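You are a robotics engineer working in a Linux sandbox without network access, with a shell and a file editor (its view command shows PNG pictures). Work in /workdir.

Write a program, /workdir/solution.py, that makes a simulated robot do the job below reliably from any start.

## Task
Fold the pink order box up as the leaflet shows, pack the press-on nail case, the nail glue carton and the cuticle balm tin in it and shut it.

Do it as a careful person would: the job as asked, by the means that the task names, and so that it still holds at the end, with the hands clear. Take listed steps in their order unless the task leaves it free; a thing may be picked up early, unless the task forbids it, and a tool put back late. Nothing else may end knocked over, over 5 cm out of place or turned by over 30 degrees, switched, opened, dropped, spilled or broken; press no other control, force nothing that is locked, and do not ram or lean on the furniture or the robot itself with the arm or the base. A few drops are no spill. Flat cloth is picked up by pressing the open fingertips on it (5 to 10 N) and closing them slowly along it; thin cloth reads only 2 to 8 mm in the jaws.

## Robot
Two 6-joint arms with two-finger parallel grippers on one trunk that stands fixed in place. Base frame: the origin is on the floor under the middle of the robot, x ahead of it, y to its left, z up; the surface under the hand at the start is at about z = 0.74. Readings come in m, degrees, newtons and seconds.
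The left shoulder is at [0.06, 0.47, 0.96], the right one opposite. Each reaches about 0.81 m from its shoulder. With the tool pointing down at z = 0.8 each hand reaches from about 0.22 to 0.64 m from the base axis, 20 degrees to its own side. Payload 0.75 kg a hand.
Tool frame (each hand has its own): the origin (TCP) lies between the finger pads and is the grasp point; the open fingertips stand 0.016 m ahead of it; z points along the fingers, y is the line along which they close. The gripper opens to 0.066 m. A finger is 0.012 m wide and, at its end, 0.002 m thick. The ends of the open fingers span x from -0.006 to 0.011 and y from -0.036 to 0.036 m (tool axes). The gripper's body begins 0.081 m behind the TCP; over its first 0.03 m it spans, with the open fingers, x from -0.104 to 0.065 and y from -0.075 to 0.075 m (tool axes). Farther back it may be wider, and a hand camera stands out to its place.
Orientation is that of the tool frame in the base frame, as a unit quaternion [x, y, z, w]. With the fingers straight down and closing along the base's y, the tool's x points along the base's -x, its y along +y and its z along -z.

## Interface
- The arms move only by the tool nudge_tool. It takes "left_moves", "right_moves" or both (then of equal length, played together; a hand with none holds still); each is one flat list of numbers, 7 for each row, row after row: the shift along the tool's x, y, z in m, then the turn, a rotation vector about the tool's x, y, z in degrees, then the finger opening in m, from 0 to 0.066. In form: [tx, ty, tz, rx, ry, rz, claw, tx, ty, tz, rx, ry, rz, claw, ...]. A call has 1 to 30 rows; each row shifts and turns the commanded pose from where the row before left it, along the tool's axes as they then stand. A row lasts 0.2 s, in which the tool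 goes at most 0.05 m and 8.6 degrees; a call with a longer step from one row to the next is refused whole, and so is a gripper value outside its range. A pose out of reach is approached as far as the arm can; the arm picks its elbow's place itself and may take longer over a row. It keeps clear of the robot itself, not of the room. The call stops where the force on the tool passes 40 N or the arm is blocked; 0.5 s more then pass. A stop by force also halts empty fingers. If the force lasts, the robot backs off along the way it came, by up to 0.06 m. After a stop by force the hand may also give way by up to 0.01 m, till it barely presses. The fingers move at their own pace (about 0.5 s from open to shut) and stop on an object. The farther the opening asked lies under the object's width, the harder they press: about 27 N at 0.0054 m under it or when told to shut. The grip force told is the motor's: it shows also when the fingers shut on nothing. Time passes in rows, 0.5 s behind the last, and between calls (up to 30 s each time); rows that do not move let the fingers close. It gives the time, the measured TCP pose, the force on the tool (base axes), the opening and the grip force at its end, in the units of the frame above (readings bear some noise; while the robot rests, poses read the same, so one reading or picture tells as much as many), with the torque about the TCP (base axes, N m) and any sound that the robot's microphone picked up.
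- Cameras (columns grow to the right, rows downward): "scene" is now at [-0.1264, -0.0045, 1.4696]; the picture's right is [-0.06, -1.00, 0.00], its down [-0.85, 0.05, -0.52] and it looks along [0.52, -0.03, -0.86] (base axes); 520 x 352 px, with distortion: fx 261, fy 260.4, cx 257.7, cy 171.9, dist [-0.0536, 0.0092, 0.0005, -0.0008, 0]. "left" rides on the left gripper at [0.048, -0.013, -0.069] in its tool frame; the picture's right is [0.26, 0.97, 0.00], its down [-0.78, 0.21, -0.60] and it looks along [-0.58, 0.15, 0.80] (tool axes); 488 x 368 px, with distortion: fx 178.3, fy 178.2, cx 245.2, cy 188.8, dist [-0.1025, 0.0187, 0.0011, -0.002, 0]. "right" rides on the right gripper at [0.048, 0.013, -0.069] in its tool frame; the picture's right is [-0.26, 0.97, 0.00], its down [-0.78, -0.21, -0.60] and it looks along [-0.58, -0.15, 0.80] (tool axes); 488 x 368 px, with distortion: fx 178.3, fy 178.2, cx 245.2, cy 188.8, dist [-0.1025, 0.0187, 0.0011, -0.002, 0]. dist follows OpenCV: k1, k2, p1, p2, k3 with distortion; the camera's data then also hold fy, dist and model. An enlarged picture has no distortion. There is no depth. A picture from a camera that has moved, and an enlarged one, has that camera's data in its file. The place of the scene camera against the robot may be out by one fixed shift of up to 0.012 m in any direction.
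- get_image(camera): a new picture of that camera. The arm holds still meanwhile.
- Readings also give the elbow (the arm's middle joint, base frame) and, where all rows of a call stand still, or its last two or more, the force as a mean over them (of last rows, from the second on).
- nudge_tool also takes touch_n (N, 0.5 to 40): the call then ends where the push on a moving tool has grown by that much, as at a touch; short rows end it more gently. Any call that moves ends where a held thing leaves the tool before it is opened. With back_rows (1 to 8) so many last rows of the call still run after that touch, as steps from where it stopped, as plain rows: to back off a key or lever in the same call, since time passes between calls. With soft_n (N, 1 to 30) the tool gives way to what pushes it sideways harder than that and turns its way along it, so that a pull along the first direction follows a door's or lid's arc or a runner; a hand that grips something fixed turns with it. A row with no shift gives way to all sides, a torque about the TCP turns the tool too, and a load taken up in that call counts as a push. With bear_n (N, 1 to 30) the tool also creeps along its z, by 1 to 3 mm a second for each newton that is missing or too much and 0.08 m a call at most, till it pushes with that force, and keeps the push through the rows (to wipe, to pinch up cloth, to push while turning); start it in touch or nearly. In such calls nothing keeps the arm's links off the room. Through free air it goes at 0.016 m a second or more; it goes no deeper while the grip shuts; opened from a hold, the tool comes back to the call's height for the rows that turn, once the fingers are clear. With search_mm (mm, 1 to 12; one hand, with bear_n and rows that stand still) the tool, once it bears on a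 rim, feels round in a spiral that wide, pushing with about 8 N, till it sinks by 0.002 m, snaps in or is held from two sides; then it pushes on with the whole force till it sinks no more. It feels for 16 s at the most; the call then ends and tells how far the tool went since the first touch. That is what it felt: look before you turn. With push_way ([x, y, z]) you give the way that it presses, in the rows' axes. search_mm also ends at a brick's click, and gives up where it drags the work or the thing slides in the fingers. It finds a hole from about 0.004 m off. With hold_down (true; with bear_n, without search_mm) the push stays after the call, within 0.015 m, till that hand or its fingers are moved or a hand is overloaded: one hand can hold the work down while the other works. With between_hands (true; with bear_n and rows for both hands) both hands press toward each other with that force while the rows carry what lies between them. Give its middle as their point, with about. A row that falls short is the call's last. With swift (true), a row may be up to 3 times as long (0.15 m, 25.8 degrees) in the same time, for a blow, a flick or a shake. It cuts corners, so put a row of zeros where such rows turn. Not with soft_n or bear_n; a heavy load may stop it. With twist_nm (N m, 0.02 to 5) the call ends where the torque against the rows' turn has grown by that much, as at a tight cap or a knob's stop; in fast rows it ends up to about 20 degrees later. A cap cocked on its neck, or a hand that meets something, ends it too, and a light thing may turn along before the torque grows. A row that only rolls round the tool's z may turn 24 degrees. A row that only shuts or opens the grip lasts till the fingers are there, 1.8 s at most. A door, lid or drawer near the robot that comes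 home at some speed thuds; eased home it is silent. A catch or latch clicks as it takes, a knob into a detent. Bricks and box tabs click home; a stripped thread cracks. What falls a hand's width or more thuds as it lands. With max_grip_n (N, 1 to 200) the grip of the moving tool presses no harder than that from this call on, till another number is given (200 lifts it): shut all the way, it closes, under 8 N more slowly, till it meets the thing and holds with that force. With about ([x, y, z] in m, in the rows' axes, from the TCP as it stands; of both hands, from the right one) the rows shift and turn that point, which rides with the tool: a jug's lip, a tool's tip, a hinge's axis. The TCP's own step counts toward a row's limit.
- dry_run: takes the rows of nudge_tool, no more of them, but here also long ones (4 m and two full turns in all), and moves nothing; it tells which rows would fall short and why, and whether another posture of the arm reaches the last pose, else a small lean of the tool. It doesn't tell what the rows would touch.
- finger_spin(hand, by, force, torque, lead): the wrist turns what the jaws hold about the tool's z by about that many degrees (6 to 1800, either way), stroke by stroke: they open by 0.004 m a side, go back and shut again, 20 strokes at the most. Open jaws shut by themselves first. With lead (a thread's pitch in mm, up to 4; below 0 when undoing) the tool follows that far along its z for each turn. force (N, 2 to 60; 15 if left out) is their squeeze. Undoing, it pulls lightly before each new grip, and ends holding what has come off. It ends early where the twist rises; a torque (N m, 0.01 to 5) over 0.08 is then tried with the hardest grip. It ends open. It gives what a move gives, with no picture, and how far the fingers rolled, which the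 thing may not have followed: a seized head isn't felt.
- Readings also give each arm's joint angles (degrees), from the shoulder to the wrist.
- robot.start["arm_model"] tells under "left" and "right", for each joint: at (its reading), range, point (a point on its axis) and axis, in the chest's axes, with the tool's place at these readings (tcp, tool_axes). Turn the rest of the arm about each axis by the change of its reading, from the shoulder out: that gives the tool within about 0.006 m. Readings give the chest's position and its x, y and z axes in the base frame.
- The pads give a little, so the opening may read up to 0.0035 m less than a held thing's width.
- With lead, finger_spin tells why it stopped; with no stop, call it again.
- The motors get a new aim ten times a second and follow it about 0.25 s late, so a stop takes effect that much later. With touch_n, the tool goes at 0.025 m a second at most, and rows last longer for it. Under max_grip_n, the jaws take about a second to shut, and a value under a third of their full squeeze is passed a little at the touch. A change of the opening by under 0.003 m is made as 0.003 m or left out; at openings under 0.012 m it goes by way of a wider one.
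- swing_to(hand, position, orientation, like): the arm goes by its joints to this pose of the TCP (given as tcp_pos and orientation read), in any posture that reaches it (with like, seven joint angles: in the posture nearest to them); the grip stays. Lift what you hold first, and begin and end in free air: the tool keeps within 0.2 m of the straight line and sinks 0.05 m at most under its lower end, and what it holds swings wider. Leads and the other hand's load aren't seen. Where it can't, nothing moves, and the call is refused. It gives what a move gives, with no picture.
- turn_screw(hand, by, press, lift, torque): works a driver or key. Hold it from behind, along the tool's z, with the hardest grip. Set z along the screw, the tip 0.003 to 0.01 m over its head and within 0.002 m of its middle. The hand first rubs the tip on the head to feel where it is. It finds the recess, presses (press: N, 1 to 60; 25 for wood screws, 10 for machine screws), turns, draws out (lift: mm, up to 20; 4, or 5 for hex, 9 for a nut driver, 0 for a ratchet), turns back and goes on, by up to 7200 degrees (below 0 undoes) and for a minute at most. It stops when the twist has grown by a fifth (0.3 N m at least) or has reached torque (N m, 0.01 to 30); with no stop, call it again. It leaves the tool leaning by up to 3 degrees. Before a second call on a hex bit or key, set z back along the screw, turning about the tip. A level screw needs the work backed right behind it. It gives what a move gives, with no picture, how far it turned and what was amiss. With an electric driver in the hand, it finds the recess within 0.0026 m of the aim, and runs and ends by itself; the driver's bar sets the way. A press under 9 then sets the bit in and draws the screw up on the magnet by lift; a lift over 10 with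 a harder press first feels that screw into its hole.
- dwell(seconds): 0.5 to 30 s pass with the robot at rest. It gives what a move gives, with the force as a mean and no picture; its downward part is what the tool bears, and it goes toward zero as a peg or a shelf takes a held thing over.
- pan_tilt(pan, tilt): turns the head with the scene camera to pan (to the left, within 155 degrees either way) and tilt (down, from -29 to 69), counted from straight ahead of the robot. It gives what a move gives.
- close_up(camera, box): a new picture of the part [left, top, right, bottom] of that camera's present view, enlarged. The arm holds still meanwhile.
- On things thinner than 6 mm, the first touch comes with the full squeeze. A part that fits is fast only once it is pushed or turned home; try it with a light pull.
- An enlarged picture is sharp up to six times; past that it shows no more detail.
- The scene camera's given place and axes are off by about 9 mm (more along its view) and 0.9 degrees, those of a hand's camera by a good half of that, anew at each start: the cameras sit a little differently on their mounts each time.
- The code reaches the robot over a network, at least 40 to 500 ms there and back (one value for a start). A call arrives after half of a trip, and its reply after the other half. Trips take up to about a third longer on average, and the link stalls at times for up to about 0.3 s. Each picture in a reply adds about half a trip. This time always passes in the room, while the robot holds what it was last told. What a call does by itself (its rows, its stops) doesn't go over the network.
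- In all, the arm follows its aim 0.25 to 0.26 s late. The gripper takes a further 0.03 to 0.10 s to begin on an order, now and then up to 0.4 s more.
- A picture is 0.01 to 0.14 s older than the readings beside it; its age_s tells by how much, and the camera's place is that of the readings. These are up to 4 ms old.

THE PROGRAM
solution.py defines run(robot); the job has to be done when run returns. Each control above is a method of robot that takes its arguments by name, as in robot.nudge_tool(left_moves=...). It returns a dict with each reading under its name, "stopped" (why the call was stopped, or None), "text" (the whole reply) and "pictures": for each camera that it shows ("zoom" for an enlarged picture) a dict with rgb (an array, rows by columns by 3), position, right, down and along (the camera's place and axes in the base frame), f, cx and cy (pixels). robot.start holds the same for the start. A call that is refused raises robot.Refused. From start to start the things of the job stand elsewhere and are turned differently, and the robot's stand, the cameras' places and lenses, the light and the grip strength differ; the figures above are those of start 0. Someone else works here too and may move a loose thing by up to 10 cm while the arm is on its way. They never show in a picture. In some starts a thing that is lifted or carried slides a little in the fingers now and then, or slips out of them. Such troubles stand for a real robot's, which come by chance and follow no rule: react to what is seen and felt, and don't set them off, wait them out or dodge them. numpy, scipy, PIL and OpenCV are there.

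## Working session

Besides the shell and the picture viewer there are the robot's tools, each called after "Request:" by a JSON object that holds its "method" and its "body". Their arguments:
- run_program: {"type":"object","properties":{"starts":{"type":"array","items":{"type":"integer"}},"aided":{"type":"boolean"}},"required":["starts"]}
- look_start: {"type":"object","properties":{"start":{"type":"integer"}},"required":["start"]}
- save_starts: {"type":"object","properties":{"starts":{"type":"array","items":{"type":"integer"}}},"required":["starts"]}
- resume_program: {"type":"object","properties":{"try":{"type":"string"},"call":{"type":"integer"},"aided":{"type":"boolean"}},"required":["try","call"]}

Start 0 reads:
time_s: 0.0
left_tcp_pos: [0.3486, 0.0489, 0.9715]
left_orientation: [0.002, 1.0, 0.008, -0.005]
left_force: [-0.3, -0.5, -0.2]
left_moment: [-0.04, 0.0, -0.03]
left_opening: 0.066
left_grasp_force: 0.1
left_joint angles: [55.6, 33.2, 0.0, 58.1, 0.0, 89.7, 55.3]
left_elbow: [0.1812, 0.2932, 1.1779]
right_tcp_pos: [0.4111, -0.3554, 1.0513]
right_orientation: [-0.002, 1.0, -0.003, -0.007]
right_force: [-0.4, -0.7, 0.4]
right_moment: [-0.03, -0.02, 0.02]
right_opening: 0.066
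right_grasp_force: 0.1
right_joint angles: [18.1, 2.4, 0.0, 88.7, 0.0, 89.7, 17.8]
right_elbow: [0.1291, -0.448, 1.2571]
chest position: [-0.0, -0.0001, 0.96]
chest axes: [[1.0, 0.0, 0.0], [0.0, 1.0, 0.0], [0.0, 0.0, 1.0]]
head pan, tilt: [-3.2, 58.9]
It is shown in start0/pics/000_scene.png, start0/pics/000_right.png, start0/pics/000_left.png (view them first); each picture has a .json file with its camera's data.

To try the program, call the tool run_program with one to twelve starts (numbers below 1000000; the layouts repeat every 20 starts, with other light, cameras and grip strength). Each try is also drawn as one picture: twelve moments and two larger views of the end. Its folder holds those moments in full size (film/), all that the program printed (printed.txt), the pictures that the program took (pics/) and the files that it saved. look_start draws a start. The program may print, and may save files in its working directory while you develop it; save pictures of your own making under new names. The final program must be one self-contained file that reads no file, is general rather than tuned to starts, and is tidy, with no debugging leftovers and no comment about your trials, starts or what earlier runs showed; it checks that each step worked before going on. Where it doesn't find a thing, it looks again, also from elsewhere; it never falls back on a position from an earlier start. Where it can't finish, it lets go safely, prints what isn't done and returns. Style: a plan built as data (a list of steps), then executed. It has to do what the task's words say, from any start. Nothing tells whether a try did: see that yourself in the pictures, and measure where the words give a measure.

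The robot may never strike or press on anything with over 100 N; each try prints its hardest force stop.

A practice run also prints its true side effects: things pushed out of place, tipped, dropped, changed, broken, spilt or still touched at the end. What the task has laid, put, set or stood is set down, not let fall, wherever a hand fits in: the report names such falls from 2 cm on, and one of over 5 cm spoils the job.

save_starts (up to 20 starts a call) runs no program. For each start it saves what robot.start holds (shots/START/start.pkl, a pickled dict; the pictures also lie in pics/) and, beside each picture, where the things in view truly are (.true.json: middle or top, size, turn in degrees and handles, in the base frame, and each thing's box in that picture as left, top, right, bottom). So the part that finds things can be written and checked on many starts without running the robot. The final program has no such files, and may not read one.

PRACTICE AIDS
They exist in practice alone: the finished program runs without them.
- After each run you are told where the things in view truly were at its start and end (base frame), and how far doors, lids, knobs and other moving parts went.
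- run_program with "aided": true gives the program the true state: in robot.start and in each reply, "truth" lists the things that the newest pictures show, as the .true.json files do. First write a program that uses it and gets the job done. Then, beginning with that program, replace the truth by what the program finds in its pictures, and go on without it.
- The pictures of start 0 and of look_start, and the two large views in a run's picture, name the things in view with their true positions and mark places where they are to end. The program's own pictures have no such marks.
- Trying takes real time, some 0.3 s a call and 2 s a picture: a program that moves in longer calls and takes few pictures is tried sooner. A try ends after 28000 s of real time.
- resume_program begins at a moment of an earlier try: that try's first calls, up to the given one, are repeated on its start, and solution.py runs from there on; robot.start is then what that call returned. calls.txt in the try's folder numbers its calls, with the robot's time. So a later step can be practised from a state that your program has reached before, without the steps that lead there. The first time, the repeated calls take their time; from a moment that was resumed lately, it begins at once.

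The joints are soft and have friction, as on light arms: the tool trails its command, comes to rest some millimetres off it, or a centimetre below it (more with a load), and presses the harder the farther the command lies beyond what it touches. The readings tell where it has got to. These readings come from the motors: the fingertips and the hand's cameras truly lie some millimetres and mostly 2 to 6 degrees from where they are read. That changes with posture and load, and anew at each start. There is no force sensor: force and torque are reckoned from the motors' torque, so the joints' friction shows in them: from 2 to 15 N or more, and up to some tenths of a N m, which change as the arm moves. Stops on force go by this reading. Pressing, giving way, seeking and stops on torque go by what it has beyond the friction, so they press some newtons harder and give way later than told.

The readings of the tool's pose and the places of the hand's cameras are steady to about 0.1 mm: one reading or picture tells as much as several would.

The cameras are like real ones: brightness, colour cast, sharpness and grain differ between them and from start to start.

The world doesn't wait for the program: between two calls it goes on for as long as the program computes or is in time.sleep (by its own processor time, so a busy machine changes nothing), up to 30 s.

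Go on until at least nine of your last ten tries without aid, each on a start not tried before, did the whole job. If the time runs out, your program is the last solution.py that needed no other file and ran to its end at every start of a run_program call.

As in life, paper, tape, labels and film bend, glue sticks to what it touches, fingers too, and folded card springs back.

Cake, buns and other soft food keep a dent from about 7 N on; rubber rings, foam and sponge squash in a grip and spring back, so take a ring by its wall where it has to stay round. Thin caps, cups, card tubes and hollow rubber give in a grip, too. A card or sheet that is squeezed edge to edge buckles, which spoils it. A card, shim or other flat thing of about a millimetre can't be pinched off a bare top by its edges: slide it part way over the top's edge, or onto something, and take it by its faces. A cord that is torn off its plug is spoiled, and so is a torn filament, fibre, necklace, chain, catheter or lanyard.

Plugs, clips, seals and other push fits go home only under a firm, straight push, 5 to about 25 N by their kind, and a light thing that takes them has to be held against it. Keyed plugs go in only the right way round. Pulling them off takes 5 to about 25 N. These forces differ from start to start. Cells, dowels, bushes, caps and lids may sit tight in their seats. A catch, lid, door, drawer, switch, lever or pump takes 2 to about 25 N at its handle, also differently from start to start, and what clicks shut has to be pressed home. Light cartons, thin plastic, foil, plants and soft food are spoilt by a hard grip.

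```bash
cd /workdir; ls -laR . | head -50; cat start0/pics/*.json; nproc; free -g; python3 -c "import cv2, scipy, numpy; print(cv2.__version__, scipy.__version__, numpy.__version__)"
```

```text
.:
total 16
drwxr-xr-x  4 agent agent 4096 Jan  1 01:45 .
drwxr-xr-x 22 root  root  4096 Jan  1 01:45 ..
drwxr-xr-x  2 agent agent 4096 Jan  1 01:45 pics
drwxr-xr-x  3 agent agent 4096 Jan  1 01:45 start0

./pics:
total 8
drwxr-xr-x 2 agent agent 4096 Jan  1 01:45 .
drwxr-xr-x 4 agent agent 4096 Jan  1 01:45 ..

./start0:
total 12
drwxr-xr-x 3 agent agent 4096 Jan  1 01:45 .
drwxr-xr-x 4 agent agent 4096 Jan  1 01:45 ..
drwxr-xr-x 2 agent agent 4096 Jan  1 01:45 pics

./start0/pics:
total 800
drwxr-xr-x 2 agent agent   4096 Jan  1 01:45 .
drwxr-xr-x 3 agent agent   4096 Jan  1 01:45 ..
-rw-r--r-- 1 agent agent    276 Jan  1  1970 000_left.json
-rw-r--r-- 1 agent agent 232301 Jan  1  1970 000_left.png
-rw-r--r-- 1 agent agent    278 Jan  1  1970 000_right.json
-rw-r--r-- 1 agent agent 255802 Jan  1  1970 000_right.png
-rw-r--r-- 1 agent agent    279 Jan  1  1970 000_scene.json
-rw-r--r-- 1 agent agent 304665 Jan  1  1970 000_scene.png
{"position": [0.3021, 0.0362, 1.0408], "right": [-0.2519, 0.9676, 0.0158], "down": [0.7817, 0.1939, 0.5927], "along": [0.5705, 0.1617, -0.8053], "f": 178.3, "cx": 245.2, "cy": 188.8, "fy": 178.2, "dist": [-0.1025, 0.0187, 0.0011, -0.002, 0], "model": "radial", "age_s": 0.044}{"position": [0.3638, -0.343, 1.1208], "right": [0.2531, 0.9674, -0.0092], "down": [0.7835, -0.1993, 0.5886], "along": [0.5676, -0.1561, -0.8084], "f": 178.3, "cx": 245.2, "cy": 188.8, "fy": 178.2, "dist": [-0.1025, 0.0187, 0.0011, -0.002, 0], "model": "radial", "age_s": 0.045}{"position": [-0.1264, -0.0045, 1.4696], "right": [-0.056, -0.9984, 0.0], "down": [-0.8548, 0.0479, -0.5168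], "along": [0.5159, -0.0289, -0.8561], "f": 261.0, "cx": 257.7, "cy": 171.9, "fy": 260.4, "dist": [-0.0536, 0.0092, 0.0005, -0.0008, 0], "model": "radial", "age_s": 0.033}2
               total        used        free      shared  buff/cache   available
Mem:               3           0           3           0           0           3
Swap:              0           0           0
4.12.0 1.16.1 2.3.5
```

View /workdir/start0/pics/000_scene.png

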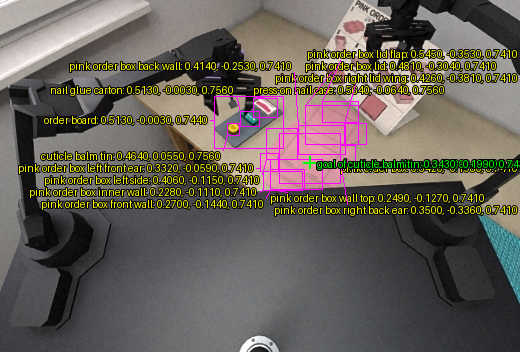

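View /workdir/start0/pics/000_right.png

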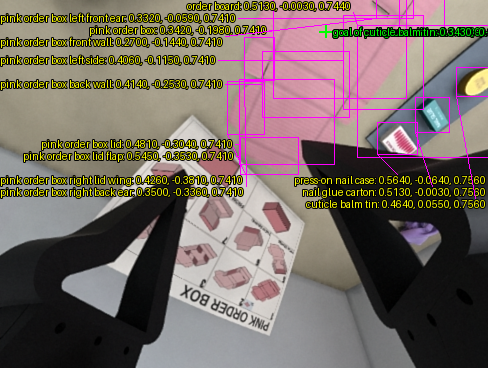

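View /workdir/start0/pics/000_left.png

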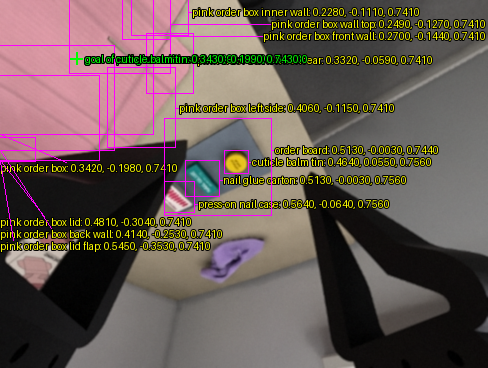

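Request:
{"method": "save_starts", "body": {"starts": [0,1,2,3,4,5,6,7,8,9,10,11,12,13,14,15,16,17,18,19]}}

```text
shots/0: start.pkl, pics/000_scene.true.json, pics/000_right.true.json, pics/000_left.true.json
shots/1: start.pkl, pics/000_scene.true.json, pics/000_right.true.json, pics/000_left.true.json
shots/2: start.pkl, pics/000_scene.true.json, pics/000_right.true.json, pics/000_left.true.json
shots/3: start.pkl, pics/000_scene.true.json, pics/000_right.true.json, pics/000_left.true.json
shots/4: start.pkl, pics/000_scene.true.json, pics/000_right.true.json, pics/000_left.true.json
shots/5: start.pkl, pics/000_scene.true.json, pics/000_right.true.json, pics/000_left.true.json
shots/6: start.pkl, pics/000_scene.true.json, pics/000_right.true.json, pics/000_left.true.json
shots/7: start.pkl, pics/000_scene.true.json, pics/000_right.true.json, pics/000_left.true.json
shots/8: start.pkl, pics/000_scene.true.json, pics/000_right.true.json, pics/000_left.true.json
shots/9: start.pkl, pics/000_scene.true.json, pics/000_right.true.json, pics/000_left.true.json
shots/10: start.pkl, pics/000_scene.true.json, pics/000_right.true.json, pics/000_left.true.json
shots/11: start.pkl, pics/000_scene.true.json, pics/000_right.true.json, pics/000_left.true.json
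shots/12: start.pkl, pics/000_scene.true.json, pics/000_right.true.json, pics/000_left.true.json
shots/13: start.pkl, pics/000_scene.true.json, pics/000_right.true.json, pics/000_left.true.json
shots/14: start.pkl, pics/000_scene.true.json, pics/000_right.true.json, pics/000_left.true.json
shots/15: start.pkl, pics/000_scene.true.json, pics/000_right.true.json, pics/000_left.true.json
shots/16: start.pkl, pics/000_scene.true.json, pics/000_right.true.json, pics/000_left.true.json
shots/17: start.pkl, pics/000_scene.true.json, pics/000_right.true.json, pics/000_left.true.json
shots/18: start.pkl, pics/000_scene.true.json, pics/000_right.true.json, pics/000_left.true.json
shots/19: start.pkl, pics/000_scene.true.json, pics/000_right.true.json, pics/000_left.true.json
```

```bash
cd /workdir; ls shots/0 shots/0/pics; cat shots/0/pics/000_scene.true.json; python3 -c "
import pickle
s=pickle.load(open('shots/0/start.pkl','rb'))
for k,v in s.items():
    if k=='pictures':
        for c,p in v.items():
            print(c,{a:(b if a!='rgb' else b.shape) for a,b in p.items()})
    else: print(k,':',v)
"
```

```text
shots/0:
pics
start.pkl

shots/0/pics:
000_left.json
000_left.png
000_left.true.json
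000_right.json
000_right.png
000_right.true.json
000_scene.json
000_scene.png
000_scene.true.json
{"time_s": 0.0, "things": [{"name": "pink order box", "centre": [0.342, -0.198, 0.741], "size": [0.163, 0.133, 0.003], "yaw": -127.0, "tilt": 0, "foot_top_z": [0.74, 0.743], "box": [279, 133, 340, 183]}, {"name": "press-on nail case", "centre": [0.564, -0.064, 0.756], "size": [0.08, 0.045, 0.017], "yaw": -140.0, "tilt": 0, "foot_top_z": [0.748, 0.765], "box": [253, 98, 277, 117]}, {"name": "pink order box inside", "top": [0.343, -0.199, 0.743], "size": [0.136, 0.096], "yaw": -127.0}, {"name": "nail glue carton", "centre": [0.513, -0.003, 0.756], "size": [0.07, 0.026, 0.017], "yaw": -140.0, "tilt": 0, "foot_top_z": [0.748, 0.765], "box": [240, 111, 259, 126]}, {"name": "cuticle balm tin", "centre": [0.464, 0.055, 0.756], "size": [0.042, 0.042, 0.017], "yaw": -140.0, "tilt": 0, "foot_top_z": [0.748, 0.765], "box": [227, 123, 239, 135]}, {"name": "pink order box left front ear", "centre": [0.332, -0.059, 0.741], "handles": [[0.308, -0.052, 0.741]], "moves": "turns", "axis": [0.61, 0.8, 0.0], "pivot": [0.356, -0.076, 0.741], "now": -0.0, "shut_open": [90.0, 0.0], "box": [260, 153, 278, 171]}, {"name": "order board", "centre": [0.513, -0.003, 0.744], "size": [0.12, 0.24, 0.008], "yaw": -140.0, "tilt": 0, "foot_top_z": [0.74, 0.748], "box": [214, 96, 283, 148]}, {"name": "pink order box left side", "centre": [0.406, -0.115, 0.741], "moves": "turns", "axis": [0.8, -0.61, 0.0], "pivot": [0.391, -0.133, 0.741], "now": -0.0, "shut_open": [90.0, 0.0], "box": [266, 128, 297, 159]}, {"name": "pink order box inner wall", "centre": [0.228, -0.111, 0.741], "handles": [[0.216, -0.102, 0.741]], "moves": "turns", "axis": [0.61, 0.8, 0.0], "pivot": [0.246, -0.125, 0.741], "now": 0.0, "shut_open":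 [90.0, 0.0], "box": [263, 171, 302, 190]}, {"name": "pink order box wall top", "centre": [0.249, -0.127, 0.741], "moves": "turns", "axis": [0.61, 0.8, 0.0], "pivot": [0.252, -0.129, 0.741], "now": -0.0, "shut_open": [90.0, 0.0], "box": [270, 169, 304, 189]}, {"name": "pink order box front wall", "centre": [0.27, -0.144, 0.741], "moves": "turns", "axis": [0.61, 0.8, 0.0], "pivot": [0.289, -0.158, 0.741], "now": -0.0, "shut_open": [90.0, 0.0], "box": [270, 159, 322, 189]}, {"name": "pink order box right lid wing", "centre": [0.426, -0.381, 0.741], "handles": [[0.427, -0.399, 0.741]], "moves": "turns", "axis": [-0.8, 0.61, 0.0], "pivot": [0.435, -0.366, 0.741], "now": 0.0, "shut_open": [90.0, 0.0], "box": [344, 123, 366, 144]}, {"name": "pink order box right back ear", "centre": [0.35, -0.336, 0.741], "handles": [[0.368, -0.345, 0.741]], "moves": "turns", "axis": [-0.61, -0.8, 0.0], "pivot": [0.328, -0.321, 0.741], "now": 0.0, "shut_open": [90.0, 0.0], "box": [340, 145, 355, 161]}, {"name": "pink order box lid", "centre": [0.481, -0.304, 0.741], "moves": "turns", "axis": [-0.61, -0.8, 0.0], "pivot": [0.432, -0.267, 0.741], "now": -0.0, "shut_open": [90.0, 0.0], "box": [305, 105, 358, 144]}, {"name": "pink order box back wall", "centre": [0.414, -0.253, 0.741], "moves": "turns", "axis": [-0.61, -0.8, 0.0], "pivot": [0.395, -0.239, 0.741], "now": -0.0, "shut_open": [90.0, 0.0], "box": [298, 125, 345, 154]}, {"name": "pink order box lid flap", "centre": [0.545, -0.353, 0.741], "handles": [[0.555, -0.36, 0.741]], "moves": "turns", "axis": [-0.61, -0.8, 0.0], "pivot": [0.53, -0.342, 0.741], "now": 0.0, "shut_open": [90.0, 0.0], "box": [322, 101, 358, 122]}]}stopped : None
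text : time_s: 0.0
left_tcp_pos: [0.3486, 0.0489, 0.9715]
left_orientation: [0.002, 1.0, 0.008, -0.005]
left_force: [-0.3, -0.5, -0.2]
left_moment: [-0.04, 0.0, -0.03]
left_opening: 0.066
left_grasp_force: 0.1
left_joint angles: [55.6, 33.2, 0.0, 58.1, 0.0, 89.7, 55.3]
left_elbow: [0.1812, 0.2932, 1.1779]
right_tcp_pos: [0.4111, -0.3554, 1.0513]
right_orientation: [-0.002, 1.0, -0.003, -0.007]
right_force: [-0.4, -0.7, 0.4]
right_moment: [-0.03, -0.02, 0.02]
right_opening: 0.066
right_grasp_force: 0.1
right_joint angles: [18.1, 2.4, 0.0, 88.7, 0.0, 89.7, 17.8]
right_elbow: [0.1291, -0.448, 1.2571]
chest position: [-0.0, -0.0001, 0.96]
chest axes: [[1.0, 0.0, 0.0], [0.0, 1.0, 0.0], [0.0, 0.0, 1.0]]
head pan, tilt: [-3.2, 58.9]
time_s : 0.0
left_tcp_pos : [0.3486, 0.0489, 0.9715]
left_orientation : [0.002, 1.0, 0.008, -0.005]
left_force : [-0.3, -0.5, -0.2]
left_moment : [-0.04, 0.0, -0.03]
left_opening : 0.066
left_grasp_force : 0.1
left_joint angles : [55.6, 33.2, 0.0, 58.1, 0.0, 89.7, 55.3]
left_elbow : [0.1812, 0.2932, 1.1779]
right_tcp_pos : [0.4111, -0.3554, 1.0513]
right_orientation : [-0.002, 1.0, -0.003, -0.007]
right_force : [-0.4, -0.7, 0.4]
right_moment : [-0.03, -0.02, 0.02]
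right_opening : 0.066
right_grasp_force : 0.1
right_joint angles : [18.1, 2.4, 0.0, 88.7, 0.0, 89.7, 17.8]
right_elbow : [0.1291, -0.448, 1.2571]
chest position : [-0.0, -0.0001, 0.96]
chest axes : [[1.0, 0.0, 0.0], [0.0, 1.0, 0.0], [0.0, 0.0, 1.0]]
head pan, tilt : [-3.2, 58.9]
scene {'position': array([-0.1264, -0.0045,  1.4696]), 'right': array([-0.056 , -0.9984,  0.    ]), 'down': array([-0.8548,  0.0479, -0.5168]), 'along': array([ 0.5159, -0.0289, -0.8561]), 'f': 261.0, 'cx': 257.7, 'cy': 171.9, 'fy': 260.4, 'dist': array([-0.0536,  0.0092,  0.0005, -0.0008,  0.    ]), 'model': 'radial', 'age_s': 0.033, 'rgb': (352, 520, 3)}
right {'position': array([ 0.3638, -0.343 ,  1.1208]), 'right': array([ 0.2531,  0.9674, -0.0092]), 'down': array([ 0.7835, -0.1993,  0.5886]), 'along': array([ 0.5676, -0.1561, -0.8084]), 'f': 178.3, 'cx': 245.2, 'cy': 188.8, 'fy': 178.2, 'dist': array([-0.1025,  0.0187,  0.0011, -0.002 ,  0.    ]), 'model': 'radial', 'age_s': 0.045, 'rgb': (368, 488, 3)}
left {'position': array([0.3021, 0.0362, 1.0408]), 'right': array([-0.2519,  0.9676,  0.0158]), 'down': array([0.7817, 0.1939, 0.5927]), 'along': array([ 0.5705,  0.1617, -0.8053]), 'f': 178.3, 'cx': 245.2, 'cy': 188.8, 'fy': 178.2, 'dist': array([-0.1025,  0.0187,  0.0011, -0.002 ,  0.    ]), 'model': 'radial', 'age_s': 0.044, 'rgb': (368, 488, 3)}
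arm_model : {'left': {'at': [55.57, 33.23, 0.0, 58.13, 0.01, 89.68, 55.32], 'range': [[-175.0, 175.0], [-104.0, 70.0], [0.0, 0.0], [2.0, 178.0], [-175.0, 175.0], [-105.0, 126.0], [-175.0, 175.0]], 'point': [[0.06, 0.47, -0.048], [0.06, 0.47, 0.0], [0.06, 0.47, 0.0], [0.1811, 0.2933, 0.2183], [0.2942, 0.1284, 0.2136], [0.3507, 0.0459, 0.2112], [0.3496, 0.0475, 0.1064]], 'axis': [[0.0, 0.0, -1.0], [0.8248, 0.5654, 0.0], [0.0, 0.0, 0.0], [0.8248, 0.5654, 0.0], [-0.5653, 0.8246, 0.0238], [0.8248, 0.5654, -0.0002], [0.0105, -0.015, 0.9998]], 'slides': [False, False, False, False, False, False, False], 'tcp': [0.3487, 0.0489, 0.0115], 'tool_axes': [[-0.9999, 0.0035, 0.0097], [0.0037, 0.9999, 0.0149], [-0.0097, 0.015, -0.9998]]}, 'right': {'at': [18.09, 2.45, 0.0, 88.74, -0.03, 89.67, 17.85], 'range': [[-175.0, 175.0], [-104.0, 70.0], [0.0, 0.0], [2.0, 178.0], [-175.0, 175.0], [-105.0, 126.0], [-175.0, 175.0]], 'point': [[0.06, -0.47, -0.0481], [0.06, -0.47, 0.0], [0.06, -0.47, 0.0], [0.1287, -0.4475, 0.2972], [0.3188, -0.3854, 0.293], [0.4138, -0.3544, 0.291], [0.4124, -0.3549, 0.1862]], 'axis': [[0.0, 0.0, 1.0], [-0.3106, 0.9505, 0.0], [0.0, 0.0, 0.0], [-0.3106, 0.9505, 0.0], [0.9503, 0.3105, -0.0207], [-0.3106, 0.9505, -0.0006], [-0.0141, -0.0052, -0.9999]], 'slides': [False, False, False, False, False, False, False], 'tcp': [0.4111, -0.3554, 0.0912], 'tool_axes': [[-0.9999, -0.0035, 0.0133], [-0.0035, 1.0, -0.0052], [-0.0133, -0.0052, -0.9999]]}}
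```

```bash
cd /workdir; mkdir -p v; python3 -c "
from PIL import Image
W,H=520,352
for part in range(2):
    im=Image.new('RGB',(4*390,3*300))
    for i in range(10):
        a=Image.open(f'shots/{part*10+i}/pics/000_scene.png').crop((130,0,455,250)).resize((390,300),Image.LANCZOS)
        im.paste(a,((i%4)*390,(i//4)*300))
    im.save(f'v/all{part}.png')
"
```

```text
(no output)
```

View /workdir/v/all0.png

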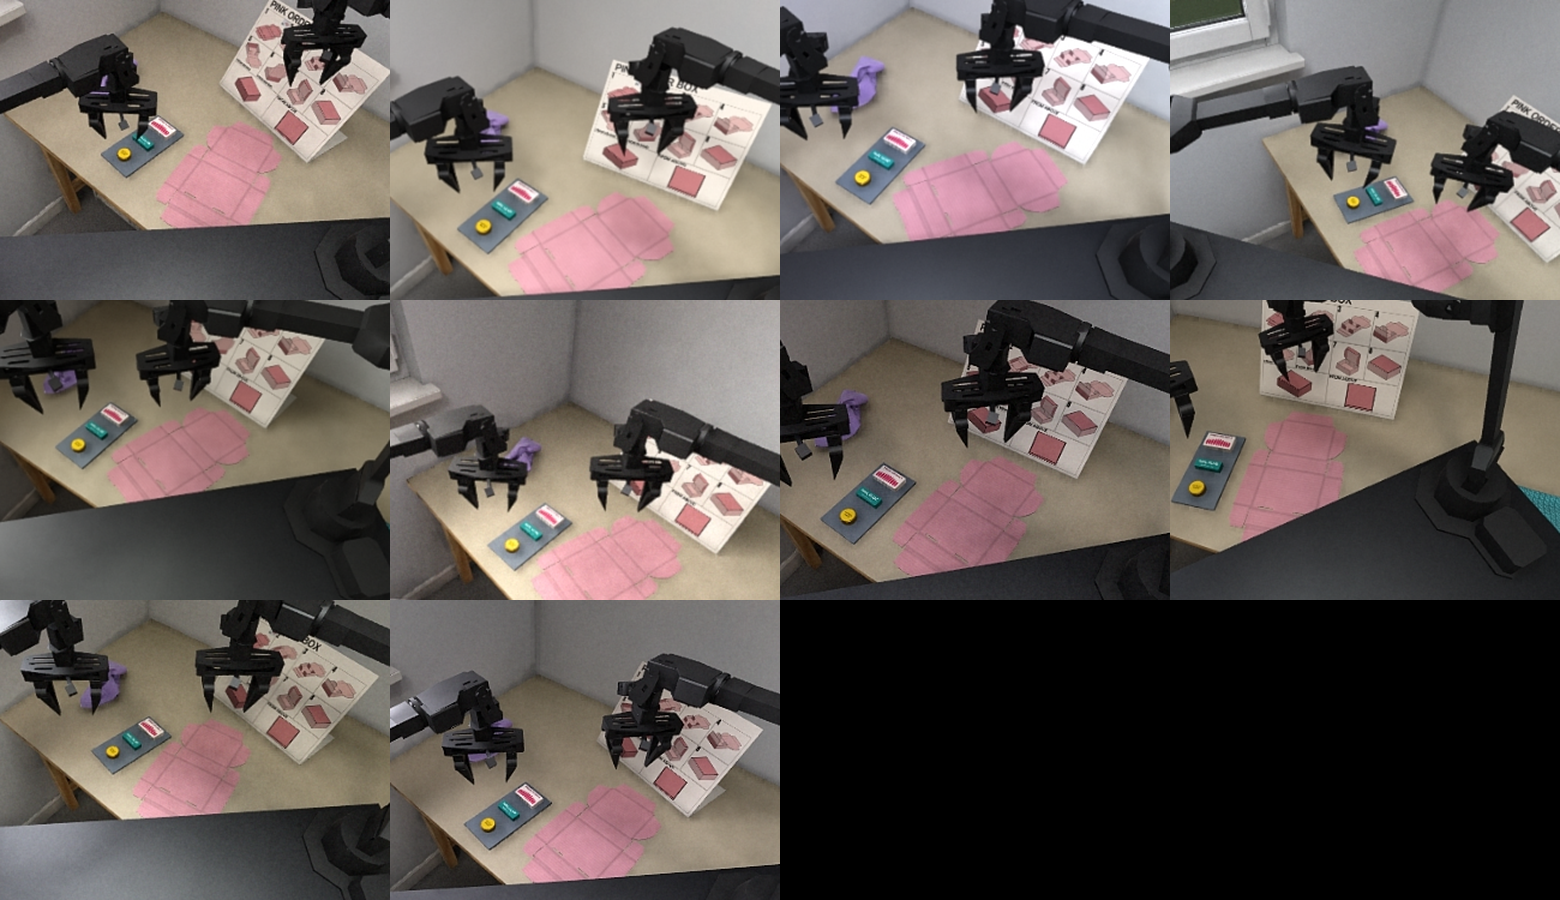

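View /workdir/v/all1.png

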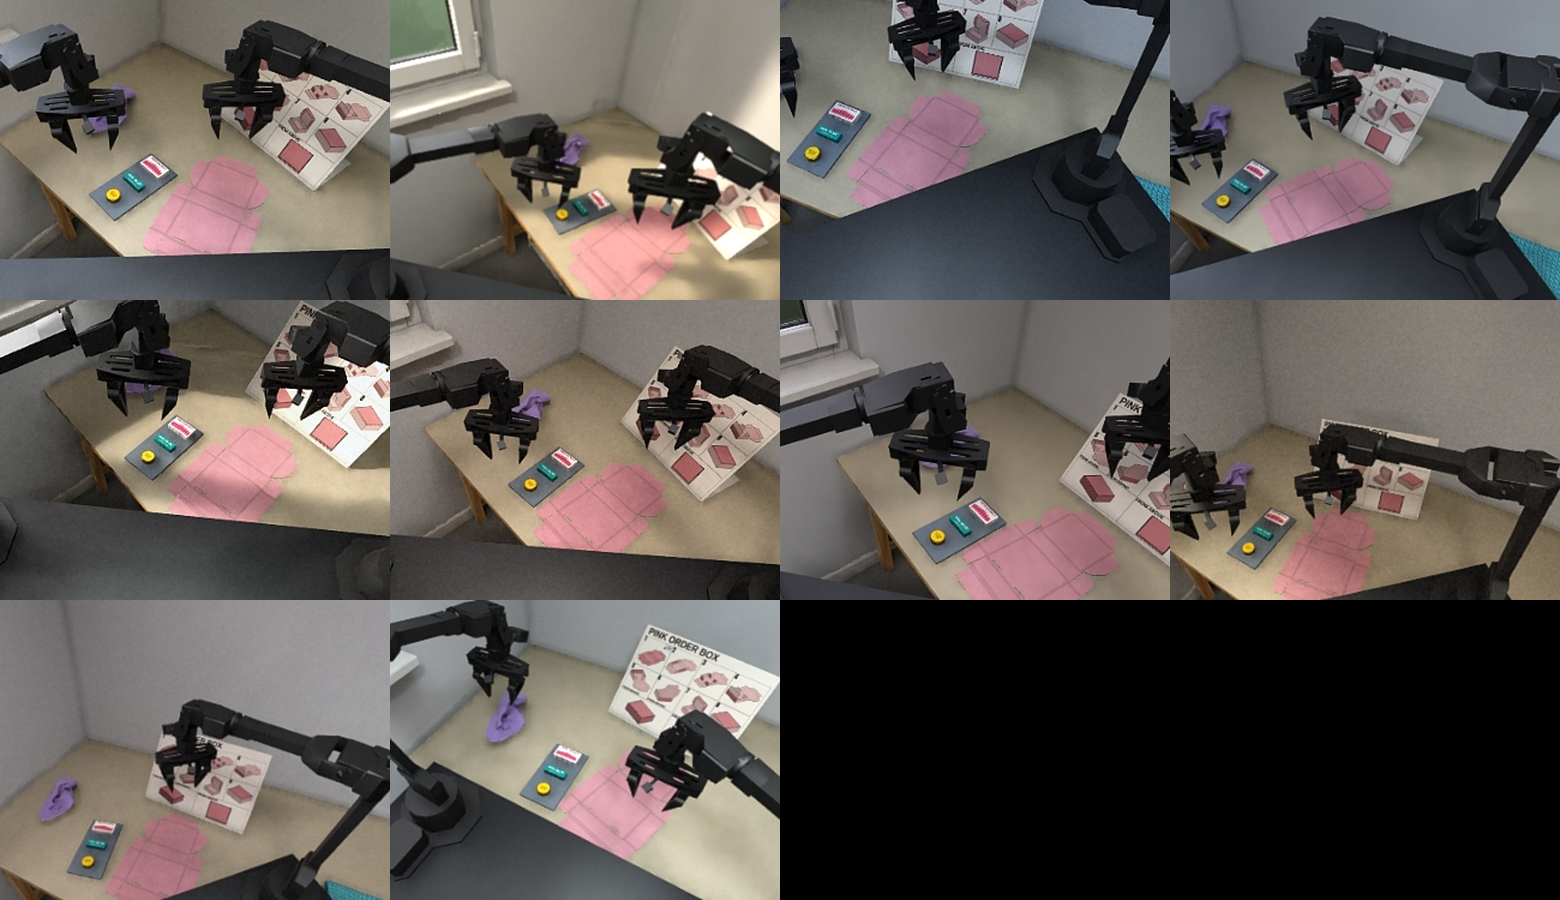

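```bash
cd /workdir; python3 -c "
import json,pickle
for i in range(20):
    T={}
    for c in ['scene','left','right']:
        for t in json.load(open(f'shots/{i}/pics/000_{c}.true.json'))['things']: T[t['name']]=t
    s=pickle.load(open(f'shots/{i}/start.pkl','rb'))
    print(i, s['left_tcp_pos'], s['right_tcp_pos'], s['head pan, tilt'])
    for n,t in T.items():
        if 'size' in t: print('    ',n,t.get('centre',t.get('top')),t['size'],t['yaw'])
"
```

```text
0 [0.3486, 0.0489, 0.9715] [0.4111, -0.3554, 1.0513] [-3.2, 58.9]
     pink order box [0.342, -0.198, 0.741] [0.163, 0.133, 0.003] -127.0
     press-on nail case [0.564, -0.064, 0.756] [0.08, 0.045, 0.017] -140.0
     pink order box inside [0.343, -0.199, 0.743] [0.136, 0.096] -127.0
     nail glue carton [0.513, -0.003, 0.756] [0.07, 0.026, 0.017] -140.0
     cuticle balm tin [0.464, 0.055, 0.756] [0.042, 0.042, 0.017] -140.0
     order board [0.513, -0.003, 0.744] [0.12, 0.24, 0.008] -140.0
1 [0.3423, 0.084, 0.989] [0.3762, -0.2406, 1.0365] [-4.6, 51.2]
     pink order box [0.309, -0.133, 0.741] [0.163, 0.133, 0.003] -152.0
     press-on nail case [0.516, 0.0, 0.756] [0.08, 0.045, 0.017] -134.0
     pink order box inside [0.31, -0.135, 0.743] [0.136, 0.096] -152.0
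     nail glue carton [0.459, 0.056, 0.756] [0.07, 0.026, 0.017] -134.0
     cuticle balm tin [0.405, 0.108, 0.756] [0.042, 0.042, 0.017] -134.0
     order board [0.459, 0.056, 0.744] [0.12, 0.24, 0.008] -134.0
2 [0.3242, 0.14, 1.0201] [0.3703, -0.1906, 1.0066] [-6.4, 59.4]
     pink order box [0.328, -0.141, 0.741] [0.163, 0.133, 0.003] -164.0
     press-on nail case [0.521, 0.009, 0.756] [0.08, 0.045, 0.017] -131.0
     pink order box inside [0.329, -0.142, 0.743] [0.136, 0.096] -164.0
     nail glue carton [0.461, 0.062, 0.756] [0.07, 0.026, 0.017] -131.0
     cuticle balm tin [0.405, 0.111, 0.756] [0.042, 0.042, 0.017] -131.0
3 [0.2744, 0.0906, 1.0541] [0.3222, -0.1434, 0.9985] [16.2, 52.8]
     pink order box [0.327, -0.123, 0.741] [0.163, 0.133, 0.003] -140.0
     press-on nail case [0.534, -0.033, 0.756] [0.08, 0.045, 0.017] -142.0
     pink order box inside [0.328, -0.124, 0.743] [0.136, 0.096] -140.0
     nail glue carton [0.486, 0.031, 0.756] [0.07, 0.026, 0.017] -142.0
     cuticle balm tin [0.44, 0.09, 0.756] [0.042, 0.042, 0.017] -142.0
4 [0.2773, 0.0795, 1.0682] [0.3198, -0.149, 1.0069] [-9.7, 65.1]
     pink order box [0.331, -0.143, 0.741] [0.163, 0.133, 0.003] -154.0
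     press-on nail case [0.525, -0.012, 0.756] [0.08, 0.045, 0.017] -140.0
     pink order box inside [0.332, -0.145, 0.743] [0.136, 0.096] -154.0
     nail glue carton [0.474, 0.049, 0.756] [0.07, 0.026, 0.017] -140.0
     cuticle balm tin [0.427, 0.107, 0.756] [0.042, 0.042, 0.017] -140.0
5 [0.3321, 0.1199, 1.0014] [0.322, -0.145, 1.0285] [3.4, 47.4]
     pink order box [0.327, -0.139, 0.741] [0.163, 0.133, 0.003] -146.0
     press-on nail case [0.509, -0.004, 0.756] [0.08, 0.045, 0.017] -132.0
     pink order box inside [0.328, -0.14, 0.743] [0.136, 0.096] -146.0
     nail glue carton [0.45, 0.05, 0.756] [0.07, 0.026, 0.017] -132.0
     cuticle balm tin [0.394, 0.1, 0.756] [0.042, 0.042, 0.017] -132.0
     order board [0.45, 0.05, 0.744] [0.12, 0.24, 0.008] -132.0
6 [0.2685, 0.1071, 1.0702] [0.3065, -0.1757, 1.0698] [-9.7, 54.8]
     pink order box [0.316, -0.151, 0.741] [0.163, 0.133, 0.003] -138.0
     press-on nail case [0.505, 0.005, 0.756] [0.08, 0.045, 0.017] -137.0
     pink order box inside [0.318, -0.152, 0.743] [0.136, 0.096] -138.0
     nail glue carton [0.451, 0.064, 0.756] [0.07, 0.026, 0.017] -137.0
     cuticle balm tin [0.4, 0.119, 0.756] [0.042, 0.042, 0.017] -137.0
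7 [0.2858, 0.0416, 1.0704] [0.4466, -0.2609, 0.9712] [-26.4, 61.1]
     pink order box [0.302, -0.144, 0.741] [0.163, 0.133, 0.003] -128.0
     press-on nail case [0.526, -0.034, 0.756] [0.08, 0.045, 0.017] -129.0
     pink order box inside [0.304, -0.145, 0.743] [0.136, 0.096] -128.0
     nail glue carton [0.464, 0.017, 0.756] [0.07, 0.026, 0.017] -129.0
     cuticle balm tin [0.406, 0.064, 0.756] [0.042, 0.042, 0.017] -129.0
     order box leaflet [0.6, -0.425, 0.873] [0.42, 0.193, 0.265] -132.0
8 [0.3287, 0.1289, 1.0566] [0.308, -0.1733, 1.0625] [-3.5, 60.7]
     pink order box [0.333, -0.131, 0.741] [0.163, 0.133, 0.003] -126.0
     press-on nail case [0.542, -0.033, 0.756] [0.08, 0.045, 0.017] -145.0
     pink order box inside [0.334, -0.132, 0.743] [0.136, 0.096] -126.0
     nail glue carton [0.496, 0.032, 0.756] [0.07, 0.026, 0.017] -145.0
     cuticle balm tin [0.452, 0.093, 0.756] [0.042, 0.042, 0.017] -145.0
     order board [0.496, 0.032, 0.744] [0.12, 0.24, 0.008] -145.0
9 [0.3445, 0.0739, 1.0071] [0.3521, -0.2248, 1.0274] [-5.1, 51.4]
     pink order box [0.31, -0.149, 0.741] [0.163, 0.133, 0.003] -139.0
     press-on nail case [0.494, -0.006, 0.756] [0.08, 0.045, 0.017] -141.0
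     pink order box inside [0.311, -0.15, 0.743] [0.136, 0.096] -139.0
     nail glue carton [0.443, 0.056, 0.756] [0.07, 0.026, 0.017] -141.0
     cuticle balm tin [0.396, 0.114, 0.756] [0.042, 0.042, 0.017] -141.0
     order board [0.443, 0.056, 0.744] [0.12, 0.24, 0.008] -141.0
10 [0.333, 0.1162, 1.033] [0.3752, -0.1811, 1.012] [-1.3, 56.0]
     pink order box [0.293, -0.144, 0.741] [0.163, 0.133, 0.003] -120.0
     press-on nail case [0.5, -0.019, 0.756] [0.08, 0.045, 0.017] -140.0
     pink order box inside [0.295, -0.145, 0.743] [0.136, 0.096] -120.0
     nail glue carton [0.449, 0.042, 0.756] [0.07, 0.026, 0.017] -140.0
     cuticle balm tin [0.4, 0.099, 0.756] [0.042, 0.042, 0.017] -140.0
     order board [0.449, 0.042, 0.744] [0.12, 0.24, 0.008] -140.0
11 [0.3301, 0.124, 1.0057] [0.2628, -0.1195, 1.0748] [11.6, 48.2]
     pink order box [0.386, -0.123, 0.741] [0.163, 0.133, 0.003] -130.0
     press-on nail case [0.59, -0.03, 0.756] [0.08, 0.045, 0.017] -141.0
     pink order box inside [0.387, -0.124, 0.743] [0.136, 0.096] -130.0
     nail glue carton [0.54, 0.032, 0.756] [0.07, 0.026, 0.017] -141.0
     cuticle balm tin [0.492, 0.09, 0.756] [0.042, 0.042, 0.017] -141.0
     order board [0.54, 0.032, 0.744] [0.12, 0.24, 0.008] -141.0
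12 [0.2772, 0.081, 1.0678] [0.3792, -0.2254, 0.9715] [-21.9, 64.4]
     pink order box [0.305, -0.146, 0.741] [0.163, 0.133, 0.003] -146.0
     press-on nail case [0.525, -0.031, 0.756] [0.08, 0.045, 0.017] -139.0
     pink order box inside [0.306, -0.148, 0.743] [0.136, 0.096] -146.0
     nail glue carton [0.472, 0.03, 0.756] [0.07, 0.026, 0.017] -139.0
     cuticle balm tin [0.423, 0.086, 0.756] [0.042, 0.042, 0.017] -139.0
13 [0.3332, 0.114, 0.9792] [0.3085, -0.1718, 1.0574] [-18.1, 57.7]
     pink order box [0.325, -0.153, 0.741] [0.163, 0.133, 0.003] -168.0
     press-on nail case [0.505, -0.002, 0.756] [0.08, 0.045, 0.017] -143.0
     pink order box inside [0.326, -0.155, 0.743] [0.136, 0.096] -168.0
     nail glue carton [0.458, 0.062, 0.756] [0.07, 0.026, 0.017] -143.0
     cuticle balm tin [0.413, 0.122, 0.756] [0.042, 0.042, 0.017] -143.0
     order board [0.458, 0.062, 0.744] [0.12, 0.24, 0.008] -143.0
14 [0.2776, 0.0805, 1.0674] [0.357, -0.2151, 1.0163] [7.7, 63.8]
     pink order box [0.326, -0.141, 0.741] [0.163, 0.133, 0.003] -127.0
     press-on nail case [0.519, 0.002, 0.756] [0.08, 0.045, 0.017] -127.0
     pink order box inside [0.327, -0.142, 0.743] [0.136, 0.096] -127.0
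     nail glue carton [0.455, 0.049, 0.756] [0.07, 0.026, 0.017] -127.0
     cuticle balm tin [0.395, 0.094, 0.756] [0.042, 0.042, 0.017] -127.0
15 [0.3327, 0.1177, 0.9854] [0.3874, -0.2408, 1.0046] [4.2, 57.7]
     pink order box [0.325, -0.121, 0.741] [0.163, 0.133, 0.003] -137.0
     press-on nail case [0.537, -0.026, 0.756] [0.08, 0.045, 0.017] -131.0
     pink order box inside [0.326, -0.122, 0.743] [0.136, 0.096] -137.0
     nail glue carton [0.476, 0.026, 0.756] [0.07, 0.026, 0.017] -131.0
     cuticle balm tin [0.419, 0.075, 0.756] [0.042, 0.042, 0.017] -131.0
     order board [0.476, 0.026, 0.744] [0.12, 0.24, 0.008] -131.0
16 [0.2749, 0.0893, 1.0714] [0.3878, -0.2639, 1.0631] [10.6, 49.3]
     pink order box [0.344, -0.135, 0.741] [0.163, 0.133, 0.003] -140.0
     press-on nail case [0.496, -0.008, 0.756] [0.08, 0.045, 0.017] -136.0
     pink order box inside [0.346, -0.137, 0.743] [0.136, 0.096] -140.0
     nail glue carton [0.44, 0.049, 0.756] [0.07, 0.026, 0.017] -136.0
     cuticle balm tin [0.388, 0.103, 0.756] [0.042, 0.042, 0.017] -136.0
17 [0.2709, 0.1013, 1.0572] [0.3192, -0.1508, 1.0133] [-13.0, 45.5]
     pink order box [0.309, -0.151, 0.741] [0.163, 0.133, 0.003] -125.0
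     press-on nail case [0.545, -0.031, 0.756] [0.08, 0.045, 0.017] -133.0
     pink order box inside [0.311, -0.152, 0.743] [0.136, 0.096] -125.0
     nail glue carton [0.486, 0.024, 0.756] [0.07, 0.026, 0.017] -133.0
     cuticle balm tin [0.431, 0.075, 0.756] [0.042, 0.042, 0.017] -133.0
18 [0.301, 0.5843, 1.0425] [0.357, -0.2956, 1.0549] [-20.9, 44.3]
     pink order box [0.308, -0.204, 0.741] [0.163, 0.133, 0.003] -133.0
     press-on nail case [0.547, -0.086, 0.756] [0.08, 0.045, 0.017] -122.0
     pink order box inside [0.309, -0.205, 0.743] [0.136, 0.096] -133.0
     nail glue carton [0.479, -0.043, 0.756] [0.07, 0.026, 0.017] -122.0
     cuticle balm tin [0.416, -0.003, 0.756] [0.042, 0.042, 0.017] -122.0
     order box leaflet [0.576, -0.498, 0.873] [0.42, 0.193, 0.265] -139.0
19 [0.3566, 0.4641, 0.9942] [0.2864, 0.0259, 0.9443] [31.0, 58.3]
     pink order box [0.359, 0.096, 0.741] [0.163, 0.133, 0.003] -107.0
     press-on nail case [0.453, 0.309, 0.756] [0.08, 0.045, 0.017] -89.0
     pink order box inside [0.361, 0.095, 0.743] [0.136, 0.096] -107.0
     nail glue carton [0.373, 0.308, 0.756] [0.07, 0.026, 0.017] -89.0
     cuticle balm tin [0.298, 0.307, 0.756] [0.042, 0.042, 0.017] -89.0
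     order board [0.373, 0.308, 0.744] [0.12, 0.24, 0.008] -89.0
```

```bash
cd /workdir; cat > solution.py <<'EOF'
import numpy as np
from PIL import Image
def run(robot):
    print(robot.start.keys())
    for t in robot.start.get('truth',[]): print(t)
    r=robot.pan_tilt(pan=-5,tilt=40)
    print(r['text'])
    r=robot.get_image(camera='scene')
    print(r['text'])
    p=r['pictures']['scene']
    def proj(P):
        d=np.array(P)-p['position']
        return p['cx']+p['f']*d@p['right']/(d@p['along']), p['cy']+p['f']*d@p['down']/(d@p['along'])
    T={t['name']:t for t in r['truth']}
    for t in r['truth']: print(t)
    c=T['order box leaflet']['centre'] if 'order box leaflet' in T else [0.75,-0.05,0.87]
    u,v=proj(c)
    print(u,v)
    robot.close_up(camera='scene',box=[int(u-85),int(v-60),int(u+85),int(v+60)])
    for du in (-40,0,40):
        for dv in (-25,25):
            robot.close_up(camera='scene',box=[int(u+du-43),int(v+dv-29),int(u+du+43),int(v+dv+29)])
EOF
```

```text
(no output)
```

Request:
{"method": "run_program", "body": {"starts": [19], "aided": true}}

```text
start 19: the program ran to its end; ended at 3 s after 9 calls; force stops 0; side effects: none; picture: runs/002_start19/film.png
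truly, at the start (base frame, m): pink order box middle [0.359, 0.096, 0.741], turned -107.0 degrees; press-on nail case middle [0.453, 0.309, 0.756], turned -89.0 degrees; pink order box inside top [0.361, 0.095, 0.743], turned -107.0 degrees; nail glue carton middle [0.373, 0.308, 0.756], turned -89.0 degrees; cuticle balm tin middle [0.298, 0.307, 0.756], turned -89.0 degrees; pink order box right front ear middle [0.241, 0.021, 0.741], turned to -0.0 degrees (shut 90.0, open 0.0); pink order box right side middle [0.329, -0.005, 0.741], turned to -0.0 degrees (shut 90.0, open 0.0); pink order box front wall middle [0.273, 0.121, 0.741], turned to -0.0 degrees (shut 90.0, open 0.0); pink order box wall top middle [0.247, 0.129, 0.741], turned to -0.0 degrees (shut 90.0, open 0.0); pink order box inner wall middle [0.221, 0.137, 0.741], turned to 0.0 degrees (shut 90.0, open 0.0); pink order box right back ear middle [0.415, -0.03, 0.741], turned to 0.0 degrees (shut 90.0, open 0.0); pink order box back wall middle [0.446, 0.07, 0.741], turned to -0.0 degrees (shut 90.0, open 0.0); pink order box left front ear middle [0.3, 0.223, 0.741], turned to -0.0 degrees (shut 90.0, open 0.0); pink order box left side middle [0.389, 0.196, 0.741], turned to -0.0 degrees (shut 90.0, open 0.0); order board middle [0.373, 0.308, 0.744], turned -89.0 degrees; pink order box right lid wing middle [0.503, -0.046, 0.741], turned to 0.0 degrees (shut 90.0, open 0.0)
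truly, at the end (base frame, m): pink order box middle [0.359, 0.096, 0.741], turned -107.0 degrees; press-on nail case middle [0.453, 0.309, 0.756], turned -89.0 degrees; pink order box inside top [0.361, 0.095, 0.743], turned -107.0 degrees; nail glue carton middle [0.373, 0.308, 0.756], turned -89.0 degrees; cuticle balm tin middle [0.298, 0.307, 0.756], turned -89.0 degrees; pink order box right front ear middle [0.241, 0.021, 0.741], turned to -0.0 degrees (shut 90.0, open 0.0); pink order box right side middle [0.329, -0.005, 0.741], turned to -0.0 degrees (shut 90.0, open 0.0); pink order box front wall middle [0.273, 0.121, 0.741], turned to -0.0 degrees (shut 90.0, open 0.0); pink order box wall top middle [0.247, 0.129, 0.741], turned to -0.0 degrees (shut 90.0, open 0.0); pink order box inner wall middle [0.221, 0.137, 0.741], turned to 0.0 degrees (shut 90.0, open 0.0); pink order box right back ear middle [0.415, -0.03, 0.741], turned to 0.0 degrees (shut 90.0, open 0.0); pink order box back wall middle [0.446, 0.07, 0.741], turned to -0.0 degrees (shut 90.0, open 0.0); pink order box left front ear middle [0.3, 0.223, 0.741], turned to -0.0 degrees (shut 90.0, open 0.0); pink order box left side middle [0.389, 0.196, 0.741], turned to -0.0 degrees (shut 90.0, open 0.0); order board middle [0.373, 0.308, 0.744], turned -89.0 degrees; pink order box right lid wing middle [0.503, -0.046, 0.741], turned to 0.0 degrees (shut 90.0, open 0.0)
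truly, parts that move: pink order box right front ear turns from 90 (shut) to 0 (open) degrees: -0 at the start, -0 to -0 on the way, -0 at the end; pink order box right side turns from 90 (shut) to 0 (open) degrees: -0 at the start, -0 to -0 on the way, -0 at the end; pink order box front wall turns from 90 (shut) to 0 (open) degrees: -0 at the start, -0 to -0 on the way, -0 at the end; pink order box wall top turns from 90 (shut) to 0 (open) degrees: -0 at the start, -0 to -0 on the way, -0 at the end; pink order box inner wall turns from 90 (shut) to 0 (open) degrees: 0 at the start, 0 to 0 on the way, 0 at the end; pink order box right back ear turns from 90 (shut) to 0 (open) degrees: 0 at the start, 0 to 0 on the way, 0 at the end; pink order box back wall turns from 90 (shut) to 0 (open) degrees: -0 at the start, -0 to -0 on the way, -0 at the end; pink order box left front ear turns from 90 (shut) to 0 (open) degrees: -0 at the start, -0 to -0 on the way, -0 at the end
': [0.373, 0.308, 0.756], 'size': [0.07, 0.026, 0.017], 'yaw': -89.0, 'tilt': 0, 'foot_top_z': [0.748, 0.765]}
{'name': 'cuticle balm tin', 'centre': [0.298, 0.307, 0.756], 'size': [0.042, 0.042, 0.017], 'yaw': -89.0, 'tilt': 0, 'foot_top_z': [0.748, 0.765]}
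{'name': 'pink order box right front ear', 'centre': [0.241, 0.021, 0.741], 'handles': [[0.22, 0.032, 0.741]], 'moves': 'turns', 'axis': [0.28, 0.96, 0.0], 'pivot': [0.268, 0.012, 0.741], 'now': -0.0, 'shut_open': [90.0, 0.0]}
{'name': 'pink order box right side', 'centre': [0.329, -0.005, 0.741], 'moves': 'turns', 'axis': [-0.96, 0.28, 0.0], 'pivot': [0.336, 0.018, 0.741], 'now': -0.0, 'shut_open': [90.0, 0.0]}
{'name': 'pink order box front wall', 'centre': [0.273, 0.121, 0.741], 'moves': 'turns', 'axis': [0.28, 0.96, 0.0], 'pivot': [0.295, 0.115, 0.741], 'now': -0.0, 'shut_open': [90.0, 0.0]}
{'name': 'pink order box wall top', 'centre': [0.247, 0.129, 0.741], 'moves': 'turns', 'axis': [0.28, 0.96, 0.0], 'pivot': [0.25, 0.128, 0.741], 'now': -0.0, 'shut_open': [90.0, 0.0]}
{'name': 'pink order box inner wall', 'centre': [0.221, 0.137, 0.741], 'handles': [[0.207, 0.141, 0.741]], 'moves': 'turns', 'axis': [0.28, 0.96, 0.0], 'pivot': [0.244, 0.13, 0.741], 'now': 0.0, 'shut_open': [90.0, 0.0]}
{'name': 'pink order box right back ear', 'centre': [0.415, -0.03, 0.741], 'handles': [[0.436, -0.032, 0.741]], 'moves': 'turns', 'axis': [-0.28, -0.96, 0.0], 'pivot': [0.39, -0.024, 0.741], 'now': 0.0, 'shut_open': [90.0, 0.0]}
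{'name': 'pink order box back wall', 'centre': [0.446, 0.07, 0.741], 'moves': 'turns', 'axis': [-0.28, -0.96, 0.0], 'pivot': [0.423, 0.077, 0.741], 'now': -0.0, 'shut_open': [90.0, 0.0]}
{'name': 'pink order box left front ear', 'centre': [0.3, 0.223, 0.741], 'handles': [[0.276, 0.22, 0.741]], 'moves': 'turns', 'axis': [0.28, 0.96, 0.0], 'pivot': [0.329, 0.215, 0.741], 'now': -0.0, 'shut_open': [90.0, 0.0]}
{'name': 'pink order box left side', 'centre': [0.389, 0.196, 0.741], 'moves': 'turns', 'axis': [0.96, -0.28, 0.0], 'pivot': [0.382, 0.174, 0.741], 'now': -0.0, 'shut_open': [90.0, 0.0]}
{'name': 'order board', 'centre': [0.373, 0.308, 0.744], 'size': [0.12, 0.24, 0.008], 'yaw': -89.0, 'tilt': 0, 'foot_top_z': [0.74, 0.748]}
{'name': 'pink order box right lid wing', 'centre': [0.503, -0.046, 0.741], 'handles': [[0.509, -0.062, 0.741]], 'moves': 'turns', 'axis': [-0.96, 0.28, 0.0], 'pivot': [0.505, -0.028, 0.741], 'now': 0.0, 'shut_open': [90.0, 0.0]}
250.139729405569 156.93302461932137
```

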